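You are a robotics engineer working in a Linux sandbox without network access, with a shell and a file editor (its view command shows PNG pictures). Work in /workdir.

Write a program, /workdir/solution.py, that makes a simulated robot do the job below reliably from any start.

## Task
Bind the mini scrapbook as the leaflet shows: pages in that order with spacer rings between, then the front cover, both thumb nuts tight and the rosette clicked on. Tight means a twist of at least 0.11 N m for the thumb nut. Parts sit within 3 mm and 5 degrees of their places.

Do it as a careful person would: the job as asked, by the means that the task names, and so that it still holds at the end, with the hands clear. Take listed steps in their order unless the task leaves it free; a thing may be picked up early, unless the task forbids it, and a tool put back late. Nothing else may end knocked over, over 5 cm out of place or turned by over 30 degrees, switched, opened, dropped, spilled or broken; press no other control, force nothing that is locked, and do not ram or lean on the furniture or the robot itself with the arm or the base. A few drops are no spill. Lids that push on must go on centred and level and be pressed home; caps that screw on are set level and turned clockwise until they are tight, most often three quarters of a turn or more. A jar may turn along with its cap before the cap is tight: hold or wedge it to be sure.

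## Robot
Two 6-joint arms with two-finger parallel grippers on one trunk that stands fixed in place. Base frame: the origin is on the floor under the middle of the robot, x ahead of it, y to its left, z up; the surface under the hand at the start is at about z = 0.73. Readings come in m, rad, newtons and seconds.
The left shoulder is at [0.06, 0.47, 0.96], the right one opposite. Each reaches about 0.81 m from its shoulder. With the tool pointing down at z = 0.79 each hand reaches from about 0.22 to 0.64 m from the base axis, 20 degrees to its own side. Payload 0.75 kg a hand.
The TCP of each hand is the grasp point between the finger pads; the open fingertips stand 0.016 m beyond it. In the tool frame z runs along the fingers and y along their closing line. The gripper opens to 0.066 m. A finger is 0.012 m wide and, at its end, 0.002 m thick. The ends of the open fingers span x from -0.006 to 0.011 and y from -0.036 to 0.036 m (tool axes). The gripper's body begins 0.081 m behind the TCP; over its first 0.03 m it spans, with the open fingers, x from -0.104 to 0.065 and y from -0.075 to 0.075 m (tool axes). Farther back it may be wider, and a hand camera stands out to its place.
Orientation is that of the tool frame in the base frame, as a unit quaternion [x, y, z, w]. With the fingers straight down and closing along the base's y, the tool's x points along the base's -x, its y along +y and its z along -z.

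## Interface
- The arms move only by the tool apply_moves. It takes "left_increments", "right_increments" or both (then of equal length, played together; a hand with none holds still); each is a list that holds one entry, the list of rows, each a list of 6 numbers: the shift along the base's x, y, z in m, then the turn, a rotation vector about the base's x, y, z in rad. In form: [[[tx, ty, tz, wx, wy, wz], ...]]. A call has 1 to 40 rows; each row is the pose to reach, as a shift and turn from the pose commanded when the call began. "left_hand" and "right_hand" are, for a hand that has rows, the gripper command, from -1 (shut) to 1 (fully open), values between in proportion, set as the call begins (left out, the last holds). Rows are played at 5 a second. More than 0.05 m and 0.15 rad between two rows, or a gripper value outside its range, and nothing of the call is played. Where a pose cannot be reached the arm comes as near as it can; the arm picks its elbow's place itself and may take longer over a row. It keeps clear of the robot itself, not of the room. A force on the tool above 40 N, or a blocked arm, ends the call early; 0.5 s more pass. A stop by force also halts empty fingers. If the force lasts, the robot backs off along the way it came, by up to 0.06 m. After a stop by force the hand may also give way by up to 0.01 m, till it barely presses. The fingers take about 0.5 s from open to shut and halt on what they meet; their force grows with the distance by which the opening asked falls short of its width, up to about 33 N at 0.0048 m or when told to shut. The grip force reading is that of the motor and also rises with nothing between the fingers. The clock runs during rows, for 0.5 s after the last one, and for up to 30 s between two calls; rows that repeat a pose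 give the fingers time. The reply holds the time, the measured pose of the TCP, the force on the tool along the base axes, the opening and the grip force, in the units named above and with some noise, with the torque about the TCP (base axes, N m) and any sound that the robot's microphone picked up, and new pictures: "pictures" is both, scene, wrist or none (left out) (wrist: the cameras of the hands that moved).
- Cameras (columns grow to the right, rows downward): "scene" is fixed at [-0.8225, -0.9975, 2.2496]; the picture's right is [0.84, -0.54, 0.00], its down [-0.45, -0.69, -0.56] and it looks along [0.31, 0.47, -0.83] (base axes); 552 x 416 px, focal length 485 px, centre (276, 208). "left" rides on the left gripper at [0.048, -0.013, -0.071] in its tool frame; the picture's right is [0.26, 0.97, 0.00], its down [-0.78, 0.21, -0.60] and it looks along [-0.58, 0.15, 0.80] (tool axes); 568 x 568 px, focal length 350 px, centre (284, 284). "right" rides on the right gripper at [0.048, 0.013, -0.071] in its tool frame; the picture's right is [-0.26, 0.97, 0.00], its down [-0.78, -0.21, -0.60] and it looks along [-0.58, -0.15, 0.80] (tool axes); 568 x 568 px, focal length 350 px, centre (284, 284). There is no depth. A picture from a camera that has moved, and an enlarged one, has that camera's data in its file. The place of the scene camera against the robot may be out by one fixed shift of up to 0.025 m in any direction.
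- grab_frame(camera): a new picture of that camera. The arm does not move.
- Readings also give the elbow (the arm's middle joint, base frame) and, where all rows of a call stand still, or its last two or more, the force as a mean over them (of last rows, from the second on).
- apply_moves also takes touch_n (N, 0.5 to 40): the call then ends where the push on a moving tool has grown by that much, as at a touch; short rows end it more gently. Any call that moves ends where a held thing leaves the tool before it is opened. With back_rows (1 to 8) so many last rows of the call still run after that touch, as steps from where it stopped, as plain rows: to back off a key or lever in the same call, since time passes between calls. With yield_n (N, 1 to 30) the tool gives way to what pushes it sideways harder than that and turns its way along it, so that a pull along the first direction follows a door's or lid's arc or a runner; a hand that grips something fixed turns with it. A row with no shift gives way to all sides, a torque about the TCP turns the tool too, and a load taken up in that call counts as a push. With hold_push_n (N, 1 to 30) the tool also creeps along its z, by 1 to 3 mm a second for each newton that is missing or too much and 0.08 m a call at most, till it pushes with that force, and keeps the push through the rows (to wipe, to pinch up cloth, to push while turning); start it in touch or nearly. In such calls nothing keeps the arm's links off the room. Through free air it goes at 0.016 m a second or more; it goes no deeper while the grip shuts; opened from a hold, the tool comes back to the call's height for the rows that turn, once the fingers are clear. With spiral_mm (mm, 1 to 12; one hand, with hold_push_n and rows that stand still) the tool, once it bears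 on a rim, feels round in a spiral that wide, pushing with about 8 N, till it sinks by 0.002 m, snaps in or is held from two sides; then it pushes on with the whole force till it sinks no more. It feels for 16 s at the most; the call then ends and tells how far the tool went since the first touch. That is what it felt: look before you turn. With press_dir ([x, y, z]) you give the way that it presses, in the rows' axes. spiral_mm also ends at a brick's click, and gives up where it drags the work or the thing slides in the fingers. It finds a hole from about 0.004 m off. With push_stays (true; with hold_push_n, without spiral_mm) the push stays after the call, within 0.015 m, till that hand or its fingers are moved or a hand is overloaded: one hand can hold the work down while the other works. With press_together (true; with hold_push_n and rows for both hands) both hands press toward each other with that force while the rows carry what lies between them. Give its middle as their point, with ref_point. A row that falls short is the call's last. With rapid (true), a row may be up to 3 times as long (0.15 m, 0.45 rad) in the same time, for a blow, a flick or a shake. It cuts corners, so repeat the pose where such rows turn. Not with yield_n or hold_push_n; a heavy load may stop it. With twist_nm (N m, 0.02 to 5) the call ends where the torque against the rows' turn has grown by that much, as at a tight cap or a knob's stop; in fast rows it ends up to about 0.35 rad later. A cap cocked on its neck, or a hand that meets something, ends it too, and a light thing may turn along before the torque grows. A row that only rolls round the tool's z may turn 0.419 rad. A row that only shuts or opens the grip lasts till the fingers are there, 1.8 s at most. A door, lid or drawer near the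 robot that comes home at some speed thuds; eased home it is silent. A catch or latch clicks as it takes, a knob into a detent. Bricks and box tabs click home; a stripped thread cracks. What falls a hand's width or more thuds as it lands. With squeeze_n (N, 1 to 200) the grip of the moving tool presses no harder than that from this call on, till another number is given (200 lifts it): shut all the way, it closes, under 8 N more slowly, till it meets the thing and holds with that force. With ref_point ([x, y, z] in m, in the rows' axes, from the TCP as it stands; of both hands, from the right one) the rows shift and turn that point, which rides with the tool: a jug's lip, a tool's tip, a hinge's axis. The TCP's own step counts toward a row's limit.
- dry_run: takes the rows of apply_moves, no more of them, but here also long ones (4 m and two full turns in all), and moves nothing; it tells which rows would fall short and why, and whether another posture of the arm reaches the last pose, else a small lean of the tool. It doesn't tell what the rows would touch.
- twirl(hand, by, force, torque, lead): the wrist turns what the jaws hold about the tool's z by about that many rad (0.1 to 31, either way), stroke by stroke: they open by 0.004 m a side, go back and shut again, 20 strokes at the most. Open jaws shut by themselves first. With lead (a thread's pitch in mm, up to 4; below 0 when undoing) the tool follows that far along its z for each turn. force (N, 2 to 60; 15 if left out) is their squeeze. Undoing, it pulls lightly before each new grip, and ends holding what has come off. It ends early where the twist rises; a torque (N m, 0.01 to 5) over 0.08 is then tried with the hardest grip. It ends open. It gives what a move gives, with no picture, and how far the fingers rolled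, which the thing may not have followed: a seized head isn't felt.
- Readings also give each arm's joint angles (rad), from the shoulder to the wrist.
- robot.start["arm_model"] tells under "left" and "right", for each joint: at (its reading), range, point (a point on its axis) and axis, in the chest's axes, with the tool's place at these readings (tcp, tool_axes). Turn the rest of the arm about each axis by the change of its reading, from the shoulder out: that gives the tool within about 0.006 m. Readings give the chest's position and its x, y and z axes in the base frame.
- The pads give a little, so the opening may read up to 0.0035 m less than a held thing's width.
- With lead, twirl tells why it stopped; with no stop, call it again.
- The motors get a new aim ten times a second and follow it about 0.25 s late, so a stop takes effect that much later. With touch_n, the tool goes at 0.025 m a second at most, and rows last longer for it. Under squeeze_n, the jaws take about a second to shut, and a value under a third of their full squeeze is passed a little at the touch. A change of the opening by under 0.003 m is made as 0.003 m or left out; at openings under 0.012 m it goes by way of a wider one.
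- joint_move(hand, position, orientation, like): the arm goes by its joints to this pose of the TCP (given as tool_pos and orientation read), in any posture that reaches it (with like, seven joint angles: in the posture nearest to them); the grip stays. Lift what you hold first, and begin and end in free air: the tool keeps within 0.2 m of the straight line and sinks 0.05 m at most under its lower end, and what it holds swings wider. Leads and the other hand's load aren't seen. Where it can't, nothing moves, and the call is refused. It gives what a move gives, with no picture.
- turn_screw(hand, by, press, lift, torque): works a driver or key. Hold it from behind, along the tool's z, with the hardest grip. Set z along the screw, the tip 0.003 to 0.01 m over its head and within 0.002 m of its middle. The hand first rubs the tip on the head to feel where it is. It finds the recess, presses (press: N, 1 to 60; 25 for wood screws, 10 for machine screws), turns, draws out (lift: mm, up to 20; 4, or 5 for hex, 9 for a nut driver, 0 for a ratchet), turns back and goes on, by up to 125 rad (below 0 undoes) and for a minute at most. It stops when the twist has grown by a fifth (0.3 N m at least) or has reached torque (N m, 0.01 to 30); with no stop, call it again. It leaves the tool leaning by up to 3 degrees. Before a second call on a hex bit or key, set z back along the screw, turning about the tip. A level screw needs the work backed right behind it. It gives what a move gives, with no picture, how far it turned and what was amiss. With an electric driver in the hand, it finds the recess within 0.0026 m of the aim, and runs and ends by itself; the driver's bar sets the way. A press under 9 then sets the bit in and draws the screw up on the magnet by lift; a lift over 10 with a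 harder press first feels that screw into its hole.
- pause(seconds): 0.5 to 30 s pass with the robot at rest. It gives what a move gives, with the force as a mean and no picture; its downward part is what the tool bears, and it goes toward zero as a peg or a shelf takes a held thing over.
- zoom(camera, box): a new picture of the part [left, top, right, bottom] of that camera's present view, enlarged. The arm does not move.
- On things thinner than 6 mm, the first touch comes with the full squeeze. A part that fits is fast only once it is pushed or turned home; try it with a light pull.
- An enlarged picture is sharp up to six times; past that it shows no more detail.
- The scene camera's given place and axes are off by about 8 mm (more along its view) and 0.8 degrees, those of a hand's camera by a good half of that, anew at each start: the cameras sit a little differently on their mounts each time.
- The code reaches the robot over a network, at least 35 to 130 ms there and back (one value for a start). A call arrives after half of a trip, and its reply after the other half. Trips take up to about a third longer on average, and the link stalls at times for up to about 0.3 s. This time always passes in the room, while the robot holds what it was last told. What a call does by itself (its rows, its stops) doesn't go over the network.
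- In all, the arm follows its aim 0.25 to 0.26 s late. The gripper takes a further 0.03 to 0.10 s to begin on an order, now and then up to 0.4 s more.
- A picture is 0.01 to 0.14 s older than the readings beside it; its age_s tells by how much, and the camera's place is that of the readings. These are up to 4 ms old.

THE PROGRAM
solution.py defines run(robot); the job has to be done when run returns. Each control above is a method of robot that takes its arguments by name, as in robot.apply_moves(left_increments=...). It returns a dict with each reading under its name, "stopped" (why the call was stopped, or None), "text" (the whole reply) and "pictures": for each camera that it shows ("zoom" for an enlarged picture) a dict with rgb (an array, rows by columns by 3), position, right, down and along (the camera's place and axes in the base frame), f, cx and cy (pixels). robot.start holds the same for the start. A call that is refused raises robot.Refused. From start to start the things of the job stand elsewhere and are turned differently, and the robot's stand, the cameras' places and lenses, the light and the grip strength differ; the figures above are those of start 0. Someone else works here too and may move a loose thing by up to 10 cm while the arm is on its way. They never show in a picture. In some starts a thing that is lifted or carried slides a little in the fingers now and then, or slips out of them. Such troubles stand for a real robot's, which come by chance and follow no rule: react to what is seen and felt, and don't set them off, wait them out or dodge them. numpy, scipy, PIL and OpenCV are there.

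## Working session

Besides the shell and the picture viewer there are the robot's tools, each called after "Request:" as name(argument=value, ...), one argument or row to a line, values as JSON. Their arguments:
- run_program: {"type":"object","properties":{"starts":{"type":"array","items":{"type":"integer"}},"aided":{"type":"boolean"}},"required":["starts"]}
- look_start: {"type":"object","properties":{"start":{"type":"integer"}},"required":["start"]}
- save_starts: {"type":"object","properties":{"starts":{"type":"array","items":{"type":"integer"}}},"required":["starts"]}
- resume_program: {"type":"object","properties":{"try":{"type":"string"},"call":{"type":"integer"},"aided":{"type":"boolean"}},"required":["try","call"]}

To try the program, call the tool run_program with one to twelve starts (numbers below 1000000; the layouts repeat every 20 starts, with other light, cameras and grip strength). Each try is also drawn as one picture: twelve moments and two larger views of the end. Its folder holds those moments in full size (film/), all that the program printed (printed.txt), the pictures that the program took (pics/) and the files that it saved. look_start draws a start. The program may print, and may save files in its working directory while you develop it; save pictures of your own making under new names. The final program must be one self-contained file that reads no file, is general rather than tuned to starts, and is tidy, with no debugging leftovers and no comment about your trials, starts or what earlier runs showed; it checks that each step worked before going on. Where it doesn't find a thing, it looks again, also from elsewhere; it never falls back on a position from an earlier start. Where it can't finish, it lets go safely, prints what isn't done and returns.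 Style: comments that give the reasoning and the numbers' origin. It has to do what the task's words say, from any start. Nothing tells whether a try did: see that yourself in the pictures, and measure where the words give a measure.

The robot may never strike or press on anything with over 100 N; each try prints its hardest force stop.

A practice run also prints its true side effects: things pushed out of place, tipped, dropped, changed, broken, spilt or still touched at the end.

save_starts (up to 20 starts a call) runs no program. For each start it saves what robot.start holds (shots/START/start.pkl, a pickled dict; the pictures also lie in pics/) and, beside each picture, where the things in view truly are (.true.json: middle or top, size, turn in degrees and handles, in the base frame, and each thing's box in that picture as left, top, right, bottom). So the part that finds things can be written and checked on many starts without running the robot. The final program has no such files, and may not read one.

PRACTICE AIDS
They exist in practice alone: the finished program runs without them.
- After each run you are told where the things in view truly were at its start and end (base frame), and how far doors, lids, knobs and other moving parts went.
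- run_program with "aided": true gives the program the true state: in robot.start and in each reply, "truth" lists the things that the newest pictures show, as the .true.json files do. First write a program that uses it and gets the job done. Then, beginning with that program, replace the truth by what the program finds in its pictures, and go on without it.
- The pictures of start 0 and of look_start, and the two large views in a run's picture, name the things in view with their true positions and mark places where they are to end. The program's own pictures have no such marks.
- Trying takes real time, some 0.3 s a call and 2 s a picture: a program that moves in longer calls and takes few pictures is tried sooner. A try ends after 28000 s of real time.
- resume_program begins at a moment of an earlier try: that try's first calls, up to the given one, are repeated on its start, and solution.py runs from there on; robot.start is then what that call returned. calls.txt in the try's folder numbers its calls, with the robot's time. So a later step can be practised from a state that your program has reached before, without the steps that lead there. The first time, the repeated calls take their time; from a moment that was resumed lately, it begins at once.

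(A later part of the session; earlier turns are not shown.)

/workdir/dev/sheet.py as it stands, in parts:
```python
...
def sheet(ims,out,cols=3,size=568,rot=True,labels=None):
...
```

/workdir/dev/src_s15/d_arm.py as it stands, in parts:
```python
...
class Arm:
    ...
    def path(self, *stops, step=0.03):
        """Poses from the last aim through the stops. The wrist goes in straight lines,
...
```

Request:
run_program(
  starts=[1012,1013,1014,1015,1016,1017,1018,1019,1020,1021,1022,1023],
)

```text
start 1012: the program ran to its end; ended at 1096 s after 937 calls; force stops 0; side effects: none; picture: runs/057_start1012/film.png
truly, at the start (base frame, m): photo page middle [0.383, -0.22, 0.759], turned -90.0 degrees; spacer ring middle [0.283, 0.3, 0.757], turned -90.0 degrees; photo page middle [0.483, 0.17, 0.759], turned -90.0 degrees; spacer ring middle [0.333, 0.3, 0.757], turned -90.0 degrees; photo page middle [0.283, -0.22, 0.759], turned -90.0 degrees; spacer ring middle [0.383, 0.3, 0.757], turned -90.0 degrees; spacer ring middle [0.383, -0.34, 0.757], turned -90.0 degrees; photo page middle [0.283, 0.17, 0.759], turned -90.0 degrees; spacer ring middle [0.433, -0.34, 0.757], turned -90.0 degrees; photo page middle [0.483, -0.22, 0.759], turned -90.0 degrees; spacer ring middle [0.483, -0.34, 0.757], turned -90.0 degrees; front cover middle [0.383, 0.17, 0.758], turned -90.0 degrees; thumb nut middle [0.308, 0.045, 0.753], turned 90.0 degrees; thumb nut middle [0.308, -0.015, 0.753], turned 90.0 degrees; snap rosette middle [0.308, -0.082, 0.757], turned 90.0 degrees; binding board middle [0.383, -0.02, 0.744], turned -90.0 degrees
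truly, at the end (base frame, m): photo page middle [0.428, -0.026, 0.755], turned -90.0 degrees; photo page middle [0.428, -0.024, 0.764], turned -90.0 degrees; photo page middle [0.427, -0.024, 0.773], turned -90.0 degrees; photo page middle [0.428, -0.024, 0.782], turned -89.0 degrees; photo page middle [0.427, -0.024, 0.791], turned -90.0 degrees; front cover middle [0.427, -0.025, 0.799], turned -90.0 degrees; snap rosette middle [0.427, -0.073, 0.808], turned 85.0 degrees; binding board middle [0.383, -0.02, 0.744], turned -90.0 degrees; back cover middle [0.428, -0.025, 0.778], turned -90.0 degrees; pink baby t-shirt middle [0.61, -0.566, 0.752], its own corners (two of the hem, then the upper outer ends) [[0.657, -0.593, 0.732], [0.597, -0.623, 0.732], [0.562, -0.595, 0.731], [0.688, -0.499, 0.731]], the middle of its top edge [0.581, -0.573, 0.76], 28% lying open
The scrapbook is bound.

start 1013: the program ran to its end; ended at 1147 s after 946 calls; force stops 0; side effects: none; picture: runs/057_start1013/film.png
truly, at the start (base frame, m): photo page middle [0.383, -0.22, 0.759], turned -90.0 degrees; spacer ring middle [0.283, 0.3, 0.757], turned -90.0 degrees; photo page middle [0.483, 0.17, 0.759], turned -90.0 degrees; spacer ring middle [0.333, 0.3, 0.757], turned -90.0 degrees; photo page middle [0.283, -0.22, 0.759], turned -90.0 degrees; spacer ring middle [0.383, 0.3, 0.757], turned -90.0 degrees; spacer ring middle [0.383, -0.34, 0.757], turned -90.0 degrees; photo page middle [0.283, 0.17, 0.759], turned -90.0 degrees; spacer ring middle [0.433, -0.34, 0.757], turned -90.0 degrees; photo page middle [0.483, -0.22, 0.759], turned -90.0 degrees; spacer ring middle [0.483, -0.34, 0.757], turned -90.0 degrees; front cover middle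 [0.383, 0.17, 0.758], turned -90.0 degrees; thumb nut middle [0.291, 0.063, 0.753], turned 73.0 degrees; thumb nut middle [0.308, -0.015, 0.753], turned 90.0 degrees; snap rosette middle [0.308, -0.082, 0.757], turned 90.0 degrees; binding board middle [0.383, -0.02, 0.744], turned -90.0 degrees
truly, at the end (base frame, m): photo page middle [0.428, -0.025, 0.755], turned -89.0 degrees; photo page middle [0.428, -0.024, 0.764], turned -89.0 degrees; photo page middle [0.427, -0.024, 0.773], turned -89.0 degrees; photo page middle [0.427, -0.024, 0.782], turned -89.0 degrees; photo page middle [0.427, -0.024, 0.791], turned -89.0 degrees; front cover middle [0.427, -0.024, 0.799], turned -89.0 degrees; snap rosette middle [0.428, -0.072, 0.808], turned 86.0 degrees; pink baby t-shirt middle [0.61, -0.566, 0.752], its own corners (two of the hem, then the upper outer ends) [[0.657, -0.593, 0.732], [0.597, -0.623, 0.732], [0.562, -0.595, 0.731], [0.688, -0.499, 0.731]], the middle of its top edge [0.581, -0.573, 0.76], 28% lying open; binding board middle [0.383, -0.02, 0.744], turned -90.0 degrees; back cover middle [0.428, -0.025, 0.778], turned -89.0 degrees; mini scrapbook leaflet middle [0.67, -0.125, 0.863], turned -86.0 degrees
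The scrapbook is bound.

start 1014: the program ran to its end; ended at 1234 s after 1023 calls; force stops 0; side effects: none; picture: runs/057_start1014/film.png
truly, at the start (base frame, m): photo page middle [0.383, -0.22, 0.759], turned -90.0 degrees; spacer ring middle [0.283, 0.3, 0.757], turned -90.0 degrees; photo page middle [0.483, 0.17, 0.759], turned -90.0 degrees; spacer ring middle [0.333, 0.3, 0.757], turned -90.0 degrees; spacer ring middle [0.333, -0.34, 0.757], turned -90.0 degrees; photo page middle [0.283, -0.22, 0.759], turned -90.0 degrees; spacer ring middle [0.383, 0.3, 0.757], turned -90.0 degrees; spacer ring middle [0.383, -0.34, 0.757], turned -90.0 degrees; photo page middle [0.283, 0.17, 0.759], turned -90.0 degrees; spacer ring middle [0.433, 0.3, 0.757], turned -90.0 degrees; spacer ring middle [0.433, -0.34, 0.757], turned -90.0 degrees; photo page middle [0.483, -0.22, 0.759], turned -90.0 degrees; spacer ring middle [0.483, -0.34, 0.757], turned -90.0 degrees; front cover middle [0.383, 0.17, 0.758], turned -90.0 degrees; thumb nut middle [0.308, 0.045, 0.753], turned 90.0 degrees; back cover middle [0.428, -0.025, 0.778], turned -90.0 degrees
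truly, at the end (base frame, m): photo page middle [0.428, -0.025, 0.755], turned -90.0 degrees; photo page middle [0.427, -0.024, 0.764], turned -90.0 degrees; photo page middle [0.427, -0.024, 0.773], turned -90.0 degrees; photo page middle [0.428, -0.024, 0.782], turned -90.0 degrees; photo page middle [0.427, -0.024, 0.791], turned -90.0 degrees; front cover middle [0.427, -0.024, 0.799], turned -91.0 degrees; snap rosette middle [0.426, -0.072, 0.808], turned 57.0 degrees; pink baby t-shirt middle [0.61, -0.566, 0.752], its own corners (two of the hem, then the upper outer ends) [[0.657, -0.593, 0.732], [0.597, -0.623, 0.732], [0.562, -0.595, 0.731], [0.688, -0.499, 0.731]], the middle of its top edge [0.581, -0.573, 0.76], 28% lying open; binding board middle [0.383, -0.02, 0.744], turned -90.0 degrees; back cover middle [0.427, -0.025, 0.778], turned -91.0 degrees
The scrapbook is bound.

start 1015: the program ran to its end; ended at 1259 s after 993 calls; force stops 0; side effects: none; picture: runs/057_start1015/film.png
truly, at the start (base frame, m): photo page middle [0.483, -0.219, 0.759], turned -90.0 degrees; spacer ring middle [0.383, 0.3, 0.757], turned -90.0 degrees; spacer ring middle [0.383, -0.34, 0.757], turned -90.0 degrees; photo page middle [0.583, 0.171, 0.759], turned -90.0 degrees; spacer ring middle [0.433, 0.3, 0.757], turned -90.0 degrees; spacer ring middle [0.433, -0.34, 0.757], turned -90.0 degrees; photo page middle [0.383, -0.219, 0.759], turned -90.0 degrees; spacer ring middle [0.483, -0.34, 0.757], turned -90.0 degrees; photo page middle [0.383, 0.171, 0.759], turned -90.0 degrees; spacer ring middle [0.533, -0.34, 0.757], turned -90.0 degrees; photo page middle [0.583, -0.219, 0.759], turned -90.0 degrees; spacer ring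 middle [0.583, 0.3, 0.757], turned -90.0 degrees; spacer ring middle [0.583, -0.34, 0.757], turned -90.0 degrees; front cover middle [0.483, 0.17, 0.758], turned -90.0 degrees; thumb nut middle [0.408, 0.045, 0.753], turned 90.0 degrees; thumb nut middle [0.408, -0.015, 0.753], turned 90.0 degrees
truly, at the end (base frame, m): photo page middle [0.527, -0.026, 0.755], turned -89.0 degrees; photo page middle [0.527, -0.025, 0.764], turned -89.0 degrees; photo page middle [0.527, -0.025, 0.773], turned -89.0 degrees; photo page middle [0.527, -0.025, 0.782], turned -89.0 degrees; photo page middle [0.526, -0.025, 0.791], turned -89.0 degrees; front cover middle [0.526, -0.026, 0.799], turned -89.0 degrees; thumb nut middle [0.507, 0.03, 0.804], turned 63.0 degrees; thumb nut middle [0.545, 0.031, 0.804], turned 65.0 degrees; snap rosette middle [0.527, -0.074, 0.808], turned -155.0 degrees; binding board middle [0.482, -0.02, 0.744], turned -90.0 degrees; back cover middle [0.527, -0.025, 0.778], turned -89.0 degrees
The scrapbook is bound.

start 1016: the program ran to its end; ended at 1525 s after 1222 calls; force stops 0; side effects: none; picture: runs/057_start1016/film.png
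truly, at the start (base frame, m): photo page middle [0.483, -0.27, 0.759], turned -90.0 degrees; spacer ring middle [0.383, 0.25, 0.757], turned -90.0 degrees; spacer ring middle [0.383, -0.39, 0.757], turned -90.0 degrees; photo page middle [0.583, 0.12, 0.759], turned -90.0 degrees; spacer ring middle [0.433, 0.25, 0.757], turned -90.0 degrees; spacer ring middle [0.433, -0.39, 0.757], turned -90.0 degrees; photo page middle [0.383, -0.27, 0.759], turned -90.0 degrees; spacer ring middle [0.483, -0.39, 0.757], turned -90.0 degrees; photo page middle [0.383, 0.12, 0.759], turned -90.0 degrees; spacer ring middle [0.533, -0.39, 0.757], turned -90.0 degrees; photo page middle [0.583, -0.27, 0.759], turned -90.0 degrees; spacer ring middle [0.583, -0.39, 0.757], turned -90.0 degrees; front cover middle [0.483, 0.12, 0.758], turned -90.0 degrees; thumb nut middle [0.408, -0.005, 0.753], turned 90.0 degrees; thumb nut middle [0.408, -0.065, 0.753], turned 90.0 degrees; snap rosette middle [0.42, -0.128, 0.757], turned 44.0 degrees
truly, at the end (base frame, m): photo page middle [0.527, -0.075, 0.755], turned -91.0 degrees; spacer ring middle [0.508, -0.019, 0.757], turned -78.0 degrees; spacer ring middle [0.546, -0.02, 0.757], turned -21.0 degrees; photo page middle [0.527, -0.075, 0.764], turned -89.0 degrees; photo page middle [0.527, -0.075, 0.773], turned -89.0 degrees; photo page middle [0.527, -0.075, 0.782], turned -89.0 degrees; photo page middle [0.527, -0.074, 0.791], turned -89.0 degrees; spacer ring middle [0.508, -0.019, 0.792], turned -140.0 degrees; front cover middle [0.527, -0.076, 0.799], turned -90.0 degrees; thumb nut middle [0.508, -0.02, 0.804], turned 36.0 degrees; snap rosette middle [0.528, -0.124, 0.808], turned 65.0 degrees; binding board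 middle [0.483, -0.07, 0.744], turned -90.0 degrees; back cover middle [0.527, -0.076, 0.778], turned -90.0 degrees
The scrapbook is bound.

start 1017: the program ran to its end; ended at 1201 s after 1007 calls; force stops 0; side effects: none; picture: runs/057_start1017/film.png
truly, at the start (base frame, m): photo page middle [0.383, -0.27, 0.759], turned -90.0 degrees; spacer ring middle [0.283, 0.25, 0.757], turned -90.0 degrees; spacer ring middle [0.283, -0.39, 0.757], turned -90.0 degrees; photo page middle [0.483, 0.12, 0.759], turned -90.0 degrees; spacer ring middle [0.333, 0.25, 0.757], turned -90.0 degrees; spacer ring middle [0.333, -0.39, 0.757], turned -90.0 degrees; photo page middle [0.283, -0.27, 0.759], turned -90.0 degrees; spacer ring middle [0.383, 0.25, 0.757], turned -90.0 degrees; spacer ring middle [0.383, -0.39, 0.757], turned -90.0 degrees; photo page middle [0.283, 0.12, 0.759], turned -90.0 degrees; spacer ring middle [0.433, 0.25, 0.757], turned -90.0 degrees; spacer ring middle [0.433, -0.39, 0.757], turned -90.0 degrees; photo page middle [0.483, -0.27, 0.759], turned -90.0 degrees; spacer ring middle [0.483, -0.39, 0.757], turned -90.0 degrees; front cover middle [0.383, 0.12, 0.758], turned -90.0 degrees; thumb nut middle [0.294, 0.01, 0.753], turned 56.0 degrees
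truly, at the end (base frame, m): photo page middle [0.428, -0.075, 0.755], turned -91.0 degrees; photo page middle [0.427, -0.074, 0.764], turned -91.0 degrees; photo page middle [0.427, -0.074, 0.773], turned -90.0 degrees; photo page middle [0.427, -0.074, 0.782], turned -91.0 degrees; photo page middle [0.427, -0.074, 0.791], turned -91.0 degrees; front cover middle [0.427, -0.074, 0.799], turned -90.0 degrees; snap rosette middle [0.426, -0.122, 0.808], turned 86.0 degrees; binding board middle [0.383, -0.07, 0.744], turned -90.0 degrees; back cover middle [0.428, -0.075, 0.778], turned -90.0 degrees; pink baby t-shirt middle [0.61, -0.616, 0.752], its own corners (two of the hem, then the upper outer ends) [[0.657, -0.643, 0.732], [0.597, -0.673, 0.732], [0.562, -0.645, 0.731], [0.688, -0.549, 0.731]], the middle of its top edge [0.581, -0.623, 0.76], 28% lying open; mini scrapbook leaflet middle [0.695, -0.12, 0.863], turned -102.0 degrees
The scrapbook is bound.

start 1018: the program ran to its end; ended at 1085 s after 895 calls; force stops 0; side effects: none; picture: runs/057_start1018/film.png
truly, at the start (base frame, m): photo page middle [0.433, -0.17, 0.759], turned -90.0 degrees; spacer ring middle [0.333, 0.35, 0.757], turned -90.0 degrees; spacer ring middle [0.333, -0.29, 0.757], turned -90.0 degrees; photo page middle [0.533, 0.22, 0.759], turned -90.0 degrees; spacer ring middle [0.383, 0.35, 0.757], turned -90.0 degrees; spacer ring middle [0.383, -0.29, 0.757], turned -90.0 degrees; photo page middle [0.333, -0.17, 0.759], turned -90.0 degrees; spacer ring middle [0.433, -0.29, 0.757], turned -90.0 degrees; photo page middle [0.333, 0.22, 0.759], turned -90.0 degrees; spacer ring middle [0.483, -0.29, 0.757], turned -90.0 degrees;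 photo page middle [0.533, -0.17, 0.759], turned -90.0 degrees; spacer ring middle [0.533, -0.29, 0.757], turned -90.0 degrees; front cover middle [0.433, 0.22, 0.758], turned -90.0 degrees; thumb nut middle [0.358, 0.095, 0.753], turned 90.0 degrees; thumb nut middle [0.358, 0.035, 0.753], turned 90.0 degrees; snap rosette middle [0.338, -0.042, 0.757], turned 110.0 degrees
truly, at the end (base frame, m): photo page middle [0.478, 0.025, 0.755], turned -89.0 degrees; photo page middle [0.478, 0.026, 0.764], turned -90.0 degrees; photo page middle [0.478, 0.026, 0.773], turned -89.0 degrees; photo page middle [0.477, 0.026, 0.782], turned -89.0 degrees; photo page middle [0.477, 0.026, 0.791], turned -89.0 degrees; front cover middle [0.477, 0.026, 0.799], turned -89.0 degrees; thumb nut middle [0.496, 0.081, 0.804], turned 66.0 degrees; thumb nut middle [0.458, 0.081, 0.804], turned 65.0 degrees; snap rosette middle [0.478, -0.022, 0.808], turned 105.0 degrees; pink baby t-shirt middle [0.66, -0.516, 0.752], its own corners (two of the hem, then the upper outer ends) [[0.707, -0.543, 0.732], [0.647, -0.573, 0.732], [0.612, -0.545, 0.731], [0.738, -0.449, 0.731]], the middle of its top edge [0.631, -0.523, 0.76], 28% lying open; binding board middle [0.433, 0.03, 0.744], turned -90.0 degrees; back cover middle [0.478, 0.025, 0.778], turned -89.0 degrees
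The scrapbook is bound.

start 1019: the program ran to its end; ended at 1210 s after 1005 calls; force stops 0; side effects: none; picture: runs/057_start1019/film.png
truly, at the start (base frame, m): photo page middle [0.383, -0.27, 0.759], turned -90.0 degrees; spacer ring middle [0.283, -0.39, 0.757], turned -90.0 degrees; photo page middle [0.483, 0.12, 0.759], turned -90.0 degrees; spacer ring middle [0.333, -0.39, 0.757], turned -90.0 degrees; photo page middle [0.283, -0.27, 0.759], turned -90.0 degrees; spacer ring middle [0.383, 0.25, 0.757], turned -90.0 degrees; spacer ring middle [0.383, -0.39, 0.757], turned -90.0 degrees; photo page middle [0.283, 0.12, 0.759], turned -90.0 degrees; spacer ring middle [0.433, 0.25, 0.757], turned -90.0 degrees; spacer ring middle [0.433, -0.39, 0.757], turned -90.0 degrees; photo page middle [0.483, -0.27, 0.759], turned -90.0 degrees; spacer ring middle [0.483, -0.39, 0.757], turned -90.0 degrees; front cover middle [0.383, 0.12, 0.758], turned -90.0 degrees; thumb nut middle [0.308, -0.005, 0.753], turned 90.0 degrees; back cover middle [0.428, -0.075, 0.778], turned -90.0 degrees; binding board middle [0.383, -0.07, 0.744], turned -90.0 degrees
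truly, at the end (base frame, m): photo page middle [0.428, -0.076, 0.755], turned -91.0 degrees; photo page middle [0.427, -0.075, 0.764], turned -90.0 degrees; photo page middle [0.427, -0.074, 0.773], turned -91.0 degrees; photo page middle [0.427, -0.074, 0.782], turned -91.0 degrees; photo page middle [0.427, -0.074, 0.791], turned -91.0 degrees; front cover middle [0.427, -0.075, 0.799], turned -91.0 degrees; thumb nut middle [0.447, -0.02, 0.804], turned 64.0 degrees; snap rosette middle [0.426, -0.123, 0.808], turned 85.0 degrees; binding board middle [0.383, -0.07, 0.744], turned -90.0 degrees; back cover middle [0.428, -0.075, 0.778], turned -90.0 degrees; pink baby t-shirt middle [0.61, -0.616, 0.752], its own corners (two of the hem, then the upper outer ends) [[0.657, -0.643, 0.732], [0.597, -0.673, 0.732], [0.562, -0.645, 0.731], [0.688, -0.549, 0.731]], the middle of its top edge [0.581, -0.623, 0.76], 28% lying open; mini scrapbook leaflet middle [0.716, -0.136, 0.863], turned -106.0 degrees
The scrapbook is bound.

start 1020: the program ran to its end; ended at 1194 s after 954 calls; force stops 0; side effects: none; picture: runs/057_start1020/film.png
truly, at the start (base frame, m): photo page middle [0.433, -0.22, 0.759], turned -90.0 degrees; spacer ring middle [0.333, 0.3, 0.757], turned -90.0 degrees; spacer ring middle [0.333, -0.34, 0.757], turned -90.0 degrees; photo page middle [0.533, 0.17, 0.759], turned -90.0 degrees; spacer ring middle [0.383, 0.3, 0.757], turned -90.0 degrees; spacer ring middle [0.383, -0.34, 0.757], turned -90.0 degrees; photo page middle [0.333, -0.22, 0.759], turned -90.0 degrees; spacer ring middle [0.433, 0.3, 0.757], turned -90.0 degrees; spacer ring middle [0.433, -0.34, 0.757], turned -90.0 degrees; photo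 page middle [0.333, 0.17, 0.759], turned -90.0 degrees; spacer ring middle [0.483, -0.34, 0.757], turned -90.0 degrees; photo page middle [0.533, -0.22, 0.759], turned -90.0 degrees; spacer ring middle [0.533, -0.34, 0.757], turned -90.0 degrees; front cover middle [0.433, 0.17, 0.758], turned -90.0 degrees; thumb nut middle [0.358, 0.045, 0.753], turned 90.0 degrees; thumb nut middle [0.34, -0.013, 0.753], turned 114.0 degrees
truly, at the end (base frame, m): photo page middle [0.478, -0.025, 0.755], turned -89.0 degrees; photo page middle [0.477, -0.025, 0.764], turned -88.0 degrees; photo page middle [0.477, -0.024, 0.773], turned -89.0 degrees; photo page middle [0.477, -0.024, 0.782], turned -89.0 degrees; photo page middle [0.477, -0.024, 0.791], turned -89.0 degrees; front cover middle [0.478, -0.025, 0.799], turned -88.0 degrees; snap rosette middle [0.479, -0.073, 0.808], turned 87.0 degrees; binding board middle [0.433, -0.02, 0.744], turned -90.0 degrees; back cover middle [0.478, -0.025, 0.778], turned -89.0 degrees; pink baby t-shirt middle [0.66, -0.566, 0.752], its own corners (two of the hem, then the upper outer ends) [[0.707, -0.593, 0.732], [0.647, -0.623, 0.732], [0.612, -0.595, 0.731], [0.738, -0.499, 0.731]], the middle of its top edge [0.631, -0.573, 0.76], 28% lying open
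The scrapbook is bound.

start 1021: the program ran to its end; ended at 1041 s after 884 calls; force stops 0; side effects: none; picture: runs/057_start1021/film.png
truly, at the start (base frame, m): photo page middle [0.383, -0.27, 0.759], turned -90.0 degrees; photo page middle [0.483, 0.12, 0.759], turned -90.0 degrees; spacer ring middle [0.333, 0.25, 0.757], turned -90.0 degrees; spacer ring middle [0.333, -0.39, 0.757], turned -90.0 degrees; photo page middle [0.283, -0.27, 0.759], turned -90.0 degrees; spacer ring middle [0.383, 0.25, 0.757], turned -90.0 degrees; spacer ring middle [0.383, -0.39, 0.757], turned -90.0 degrees; photo page middle [0.283, 0.12, 0.759], turned -90.0 degrees; spacer ring middle [0.433, 0.25, 0.757], turned -90.0 degrees; spacer ring middle [0.433, -0.39, 0.757], turned -90.0 degrees; photo page middle [0.483, -0.27, 0.759], turned -90.0 degrees; spacer ring middle [0.483, -0.39, 0.757], turned -90.0 degrees; front cover middle [0.383, 0.12, 0.758], turned -90.0 degrees; back cover middle [0.428, -0.075, 0.778], turned -90.0 degrees; binding board middle [0.383, -0.07, 0.744], turned -90.0 degrees; mini scrapbook leaflet middle [0.672, -0.135, 0.863], turned -84.0 degrees
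truly, at the end (base frame, m): photo page middle [0.428, -0.075, 0.755], turned -91.0 degrees; photo page middle [0.428, -0.075, 0.764], turned -90.0 degrees; photo page middle [0.428, -0.074, 0.773], turned -90.0 degrees; photo page middle [0.427, -0.075, 0.782], turned -90.0 degrees; photo page middle [0.427, -0.074, 0.791], turned -90.0 degrees; front cover middle [0.427, -0.075, 0.799], turned -90.0 degrees; snap rosette middle [0.427, -0.123, 0.808], turned -125.0 degrees; binding board middle [0.383, -0.07, 0.744], turned -90.0 degrees; back cover middle [0.428, -0.076, 0.778], turned -90.0 degrees; pink baby t-shirt middle [0.61, -0.616, 0.752], its own corners (two of the hem, then the upper outer ends) [[0.657, -0.643, 0.732], [0.597, -0.673, 0.732], [0.562, -0.645, 0.731], [0.688, -0.549, 0.731]], the middle of its top edge [0.581, -0.623, 0.76], 28% lying open; mini scrapbook leaflet middle [0.672, -0.135, 0.863], turned -84.0 degrees
The scrapbook is bound.

start 1022: the program ran to its end; ended at 1080 s after 917 calls; force stops 0; side effects: none; picture: runs/057_start1022/film.png
truly, at the start (base frame, m): photo page middle [0.383, -0.22, 0.759], turned -90.0 degrees; spacer ring middle [0.283, -0.34, 0.757], turned -90.0 degrees; photo page middle [0.483, 0.17, 0.759], turned -90.0 degrees; spacer ring middle [0.333, -0.34, 0.757], turned -90.0 degrees; photo page middle [0.283, -0.22, 0.759], turned -90.0 degrees; spacer ring middle [0.383, 0.3, 0.757], turned -90.0 degrees; spacer ring middle [0.383, -0.34, 0.757], turned -90.0 degrees; photo page middle [0.283, 0.17, 0.759], turned -90.0 degrees; spacer ring middle [0.433, -0.34, 0.757], turned -90.0 degrees; photo page middle [0.483, -0.22, 0.759], turned -90.0 degrees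; spacer ring middle [0.483, -0.34, 0.757], turned -90.0 degrees; front cover middle [0.383, 0.17, 0.758], turned -90.0 degrees; thumb nut middle [0.308, 0.045, 0.753], turned 90.0 degrees; back cover middle [0.428, -0.025, 0.778], turned -90.0 degrees; binding board middle [0.383, -0.02, 0.744], turned -90.0 degrees; mini scrapbook leaflet middle [0.688, 0.046, 0.863], turned -86.0 degrees
truly, at the end (base frame, m): photo page middle [0.428, -0.025, 0.755], turned -90.0 degrees; photo page middle [0.428, -0.024, 0.764], turned -89.0 degrees; photo page middle [0.428, -0.024, 0.773], turned -90.0 degrees; photo page middle [0.427, -0.024, 0.782], turned -90.0 degrees; photo page middle [0.427, -0.024, 0.791], turned -90.0 degrees; front cover middle [0.427, -0.024, 0.799], turned -90.0 degrees; thumb nut middle [0.447, 0.031, 0.804], turned 72.0 degrees; snap rosette middle [0.426, -0.072, 0.808], turned 42.0 degrees; binding board middle [0.383, -0.02, 0.744], turned -90.0 degrees; pink baby t-shirt middle [0.61, -0.566, 0.752], its own corners (two of the hem, then the upper outer ends) [[0.657, -0.593, 0.732], [0.597, -0.623, 0.732], [0.562, -0.595, 0.731], [0.688, -0.499, 0.731]], the middle of its top edge [0.581, -0.573, 0.76], 28% lying open; back cover middle [0.427, -0.025, 0.778], turned -90.0 degrees
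The scrapbook is bound.

start 1023: the program ran to its end; ended at 1214 s after 999 calls; force stops 0; side effects: none; picture: runs/057_start1023/film.png
truly, at the start (base frame, m): photo page middle [0.383, -0.219, 0.759], turned -90.0 degrees; spacer ring middle [0.283, 0.3, 0.757], turned -90.0 degrees; spacer ring middle [0.283, -0.34, 0.757], turned -90.0 degrees; photo page middle [0.483, 0.171, 0.759], turned -90.0 degrees; spacer ring middle [0.333, 0.3, 0.757], turned -90.0 degrees; spacer ring middle [0.333, -0.34, 0.757], turned -90.0 degrees; photo page middle [0.283, -0.219, 0.759], turned -90.0 degrees; spacer ring middle [0.383, 0.3, 0.757], turned -90.0 degrees; spacer ring middle [0.383, -0.34, 0.757], turned -90.0 degrees; photo page middle [0.283, 0.171, 0.759], turned -90.0 degrees; spacer ring middle [0.433, 0.3, 0.757], turned -90.0 degrees; spacer ring middle [0.433, -0.34, 0.757], turned -90.0 degrees; photo page middle [0.483, -0.219, 0.759], turned -90.0 degrees; spacer ring middle [0.483, -0.34, 0.757], turned -90.0 degrees; front cover middle [0.383, 0.17, 0.758], turned -90.0 degrees; thumb nut middle [0.308, 0.045, 0.753], turned 90.0 degrees
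truly, at the end (base frame, m): photo page middle [0.428, -0.026, 0.755], turned -90.0 degrees; photo page middle [0.427, -0.024, 0.764], turned -89.0 degrees; photo page middle [0.427, -0.024, 0.773], turned -89.0 degrees; photo page middle [0.428, -0.024, 0.782], turned -89.0 degrees; photo page middle [0.428, -0.024, 0.791], turned -90.0 degrees; spacer ring middle [0.408, 0.031, 0.792], turned -49.0 degrees; front cover middle [0.428, -0.025, 0.799], turned -89.0 degrees; thumb nut middle [0.408, 0.031, 0.804], turned 54.0 degrees; thumb nut middle [0.446, 0.031, 0.804], turned 61.0 degrees; snap rosette middle [0.429, -0.073, 0.808], turned 61.0 degrees; pink baby t-shirt middle [0.61, -0.566, 0.752], its own corners (two of the hem, then the upper outer ends) [[0.657, -0.593, 0.732], [0.597, -0.623, 0.732], [0.562, -0.595, 0.731], [0.689, -0.499, 0.731]], the middle of its top edge [0.581, -0.573, 0.76], 28% lying open; binding board middle [0.383, -0.02, 0.744], turned -90.0 degrees; back cover middle [0.427, -0.025, 0.778], turned -90.0 degrees
The scrapbook is bound.
```

```bash
cd /workdir; md5sum solution.py dev/final_v2.py runs/057_start1012/solution.py; for s in $(seq 1012 1023); do echo "$s pics $(ls runs/057_start$s/pics/*.png 2>/dev/null | wc -l) $(awk '{print $4}' runs/057_start$s/calls.txt | sort | uniq -c | tr '\n' ' ') | $(cat runs/057_start$s/printed.txt)"; done; ls runs/057_start1012/pics | tail -8; ls runs/057_start1012/film; tail -3 runs/057_start1012/calls.txt; cat dev/sheet.py
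```

```text
3765ca33ea4179f11231235bc7ce946e  solution.py
3765ca33ea4179f11231235bc7ce946e  dev/final_v2.py
3765ca33ea4179f11231235bc7ce946e  runs/057_start1012/solution.py
1012 pics 129     780 apply_moves      36 grab_frame      31 joint_move      90 zoom  | The scrapbook is bound.
1013 pics 127     793 apply_moves      35 grab_frame      29 joint_move      89 zoom  | The scrapbook is bound.
1014 pics 126     869 apply_moves      30 grab_frame      31 joint_move      93 zoom  | The scrapbook is bound.
1015 pics 130     834 apply_moves      38 grab_frame      32 joint_move      89 zoom  | The scrapbook is bound.
1016 pics 161    1025 apply_moves      40 grab_frame      39 joint_move     118 zoom  | The scrapbook is bound.
1017 pics 128     853 apply_moves      33 grab_frame      29 joint_move      92 zoom  | The scrapbook is bound.
1018 pics 121     747 apply_moves      29 grab_frame      30 joint_move      89 zoom  | The scrapbook is bound.
1019 pics 138     841 apply_moves      33 grab_frame      29 joint_move     102 zoom  | The scrapbook is bound.
1020 pics 128     800 apply_moves      35 grab_frame      29 joint_move      90 zoom  | The scrapbook is bound.
1021 pics 123     733 apply_moves      34 grab_frame      31 joint_move      86 zoom  | The scrapbook is bound.
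1022 pics 125     765 apply_moves      34 grab_frame      30 joint_move      88 zoom  | The scrapbook is bound.
1023 pics 127     845 apply_moves      34 grab_frame      30 joint_move      90 zoom  | The scrapbook is bound.
961_zoom.json
961_zoom.png
964_zoom.json
964_zoom.png
973_zoom.json
973_zoom.png
993_zoom.json
993_zoom.png
00_0s.png
01_42s.png
02_89s.png
03_128s.png
04_179s.png
05_277s.png
06_381s.png
07_581s.png
08_681s.png
09_797s.png
10_987s.png
11_1096s.png
935 1093.3 s apply_moves
936 1095.3 s apply_moves
937 1096.1 s apply_moves
import sys,cv2,numpy as np
def sheet(ims,out,cols=3,size=568,rot=True,labels=None):
    t=[]
    for k,i in enumerate(ims):
        if rot: i=cv2.rotate(i,cv2.ROTATE_180)
        s=size/max(i.shape[:2]); i=cv2.resize(i,None,fx=s,fy=s,interpolation=cv2.INTER_AREA if s<1 else cv2.INTER_CUBIC)
        c=np.zeros((size,size,3),np.uint8); c[:i.shape[0],:i.shape[1]]=i[:size,:size]
        if labels: cv2.putText(c,str(labels[k]),(5,20),0,0.6,(0,255,255),2)
        t.append(c)
    while len(t)%cols: t.append(np.zeros_like(t[0]))
    cv2.imwrite(out,np.vstack([np.hstack(t[i:i+cols]) for i in range(0,len(t),cols)]))
if __name__=='__main__':
    out,cols,size=sys.argv[1],int(sys.argv[2]),int(sys.argv[3])
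    fs=sys.argv[4:]
    sheet([cv2.imread(f) for f in fs],out,cols,size,labels=[f.split('/')[-1][:-4] for f in fs])
```

View /workdir/runs/057_start1016/film.png

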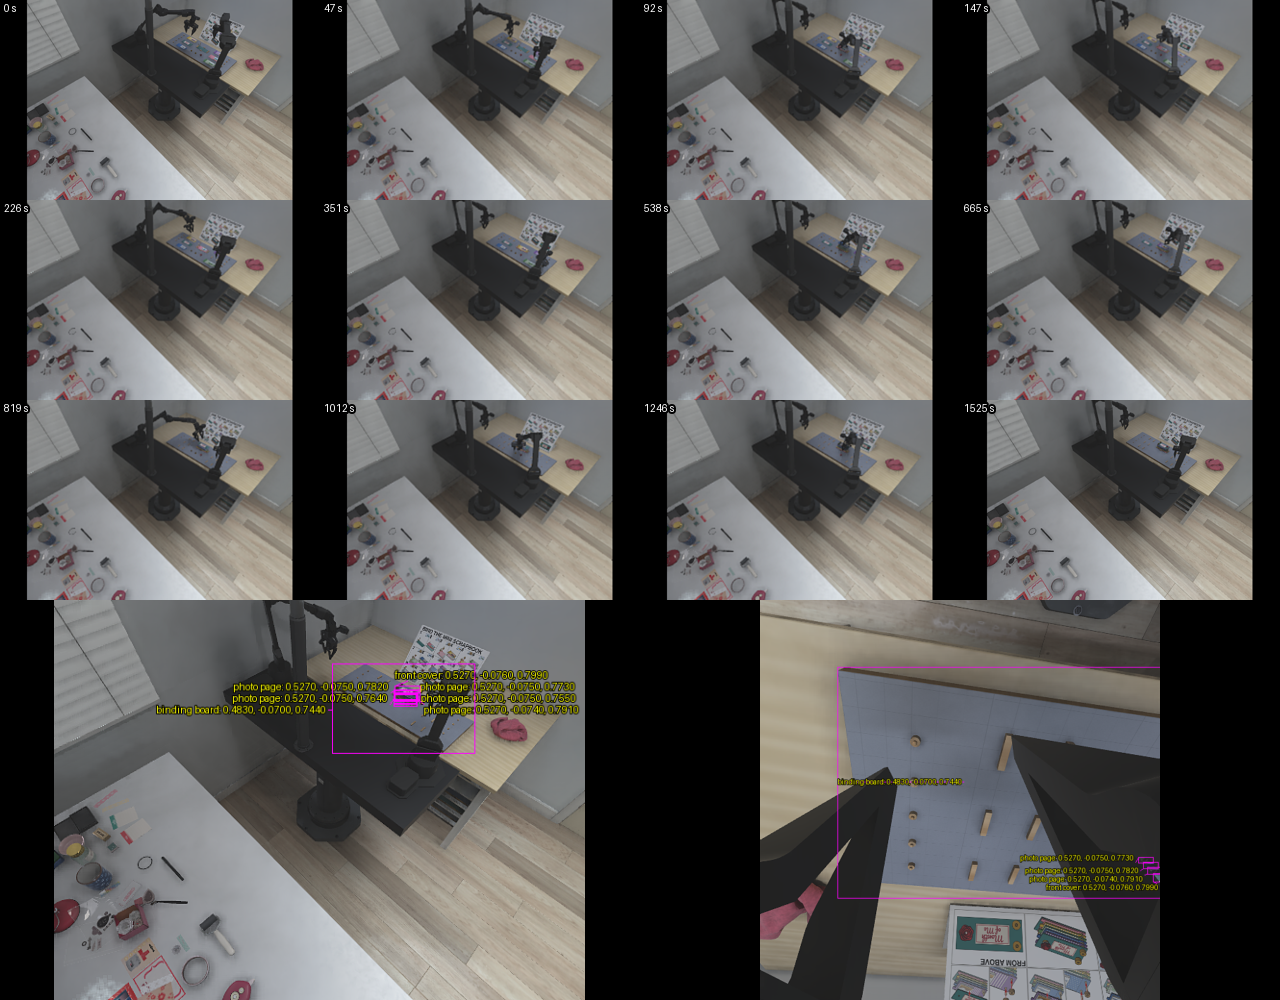

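```bash
cd /workdir; python3 - <<'E'
import sys,glob,cv2,os
sys.path.insert(0,'dev')
from sheet import sheet
ims=[];lab=[];ims2=[]
for s in range(1012,1024):
    fs=sorted(glob.glob('runs/057_start%d/pics/*.png'%s),key=lambda f:int(os.path.basename(f).split('_')[0]))
    ims.append(cv2.imread(fs[-1])); lab.append(s)
    print(s,[os.path.basename(f)[:-4] for f in fs[-9:]])
sheet(ims,'pics/last057.png',4,380,labels=lab)
E
```

```text
1012 ['905_zoom', '928_zoom', '954_zoom', '958_zoom', '960_right', '961_zoom', '964_zoom', '973_zoom', '993_zoom']
1013 ['909_zoom', '939_zoom', '965_zoom', '969_zoom', '971_right', '972_zoom', '976_zoom', '986_zoom', '1005_zoom']
1014 ['983_zoom', '1015_zoom', '1043_zoom', '1047_zoom', '1049_right', '1050_zoom', '1053_zoom', '1061_zoom', '1083_zoom']
1015 ['946_zoom', '982_zoom', '1017_zoom', '1021_zoom', '1023_right', '1024_zoom', '1027_zoom', '1035_zoom', '1055_zoom']
1016 ['1246_zoom', '1248_right', '1249_zoom', '1252_zoom', '1254_right', '1255_zoom', '1258_zoom', '1268_zoom', '1286_zoom']
1017 ['974_zoom', '999_zoom', '1029_zoom', '1032_zoom', '1034_right', '1035_zoom', '1038_zoom', '1047_zoom', '1067_zoom']
1018 ['855_zoom', '882_zoom', '908_zoom', '913_zoom', '916_left', '917_zoom', '921_zoom', '930_zoom', '952_zoom']
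1019 ['969_zoom', '994_zoom', '1023_zoom', '1026_zoom', '1028_right', '1029_zoom', '1032_zoom', '1042_zoom', '1065_zoom']
1020 ['921_zoom', '952_zoom', '976_zoom', '980_zoom', '982_right', '983_zoom', '986_zoom', '995_zoom', '1014_zoom']
1021 ['845_zoom', '872_zoom', '900_zoom', '903_zoom', '905_right', '906_zoom', '909_zoom', '919_zoom', '940_zoom']
1022 ['869_zoom', '906_zoom', '932_zoom', '937_zoom', '939_right', '940_zoom', '943_zoom', '952_zoom', '973_zoom']
1023 ['961_zoom', '994_zoom', '1018_zoom', '1023_zoom', '1025_right', '1026_zoom', '1029_zoom', '1038_zoom', '1058_zoom']
```

View /workdir/pics/last057.png

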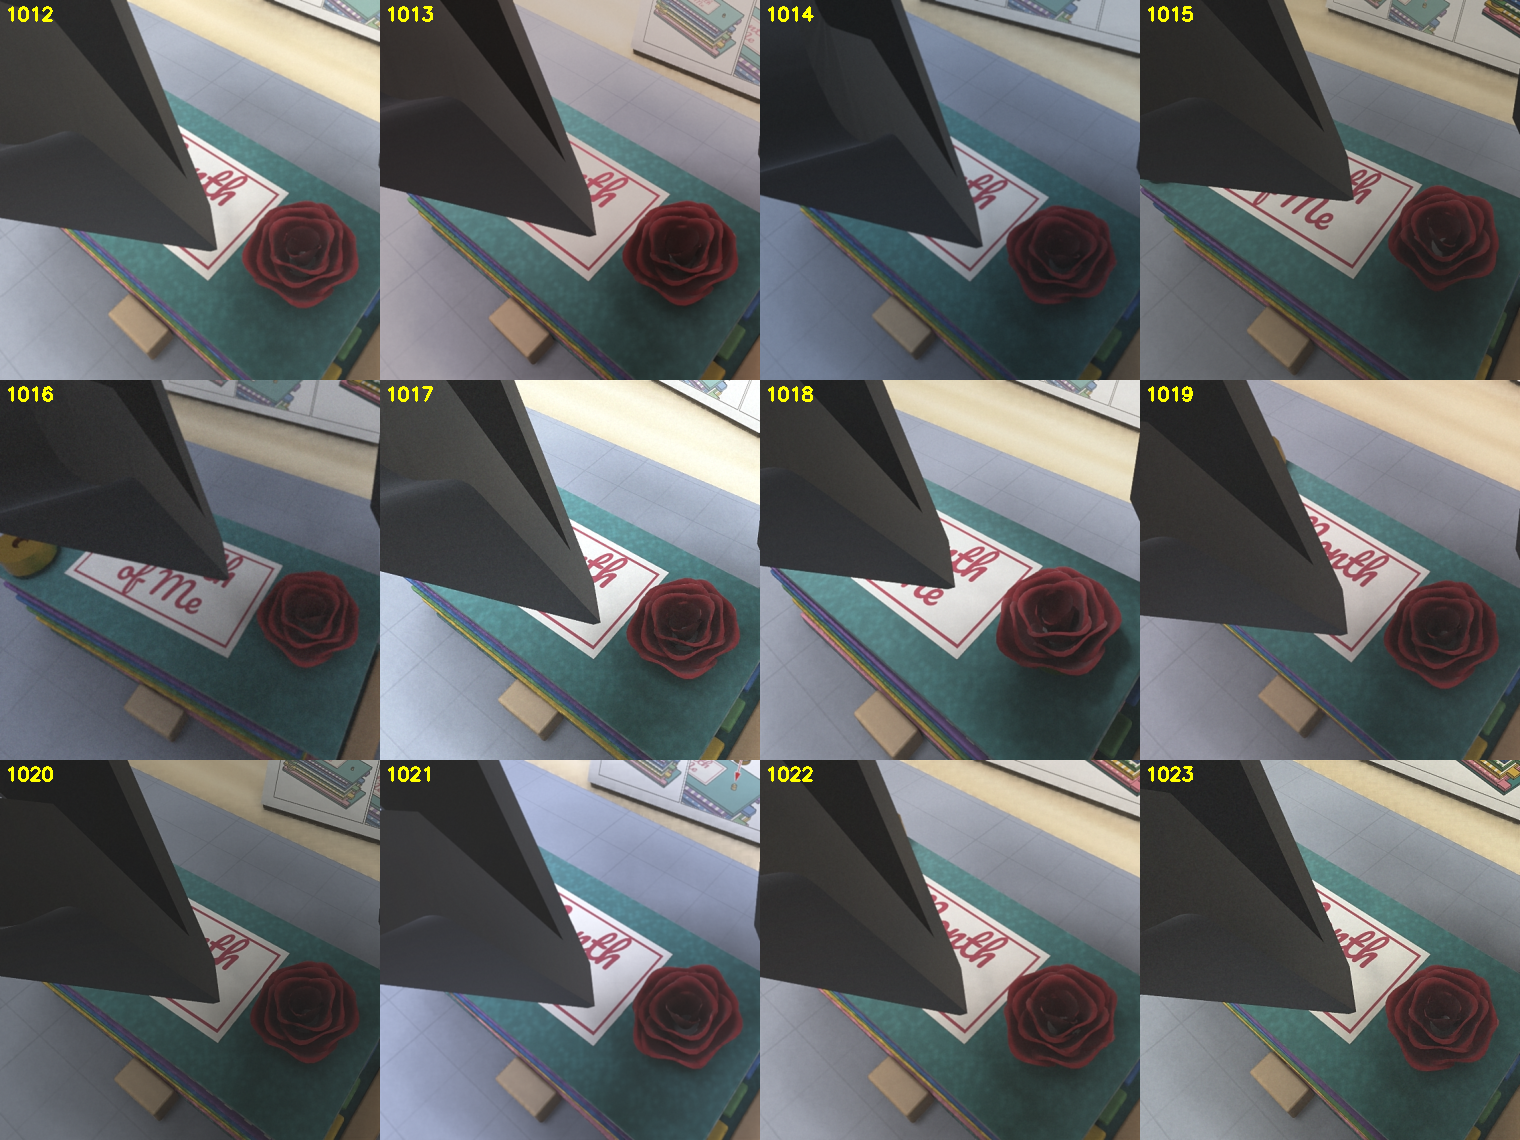

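```bash
cd /workdir; python3 - <<'E'
import sys,glob,cv2,os
sys.path.insert(0,'dev')
from sheet import sheet
def pics(s): return sorted(glob.glob('runs/057_start%d/pics/*.png'%s),key=lambda f:int(os.path.basename(f).split('_')[0]))
S=range(1012,1024)
sheet([cv2.imread(pics(s)[-9 if s==1016 else -6]) for s in S],'pics/nuts057.png',4,340,labels=list(S))
for s in (1016,1019):
    fs=pics(s)[21:]
    sheet([cv2.imread(f) for f in fs],'pics/seq%d.png'%s,14,128,labels=[os.path.basename(f).split('_')[0] for f in fs])
E
```

```text
(no output)
```

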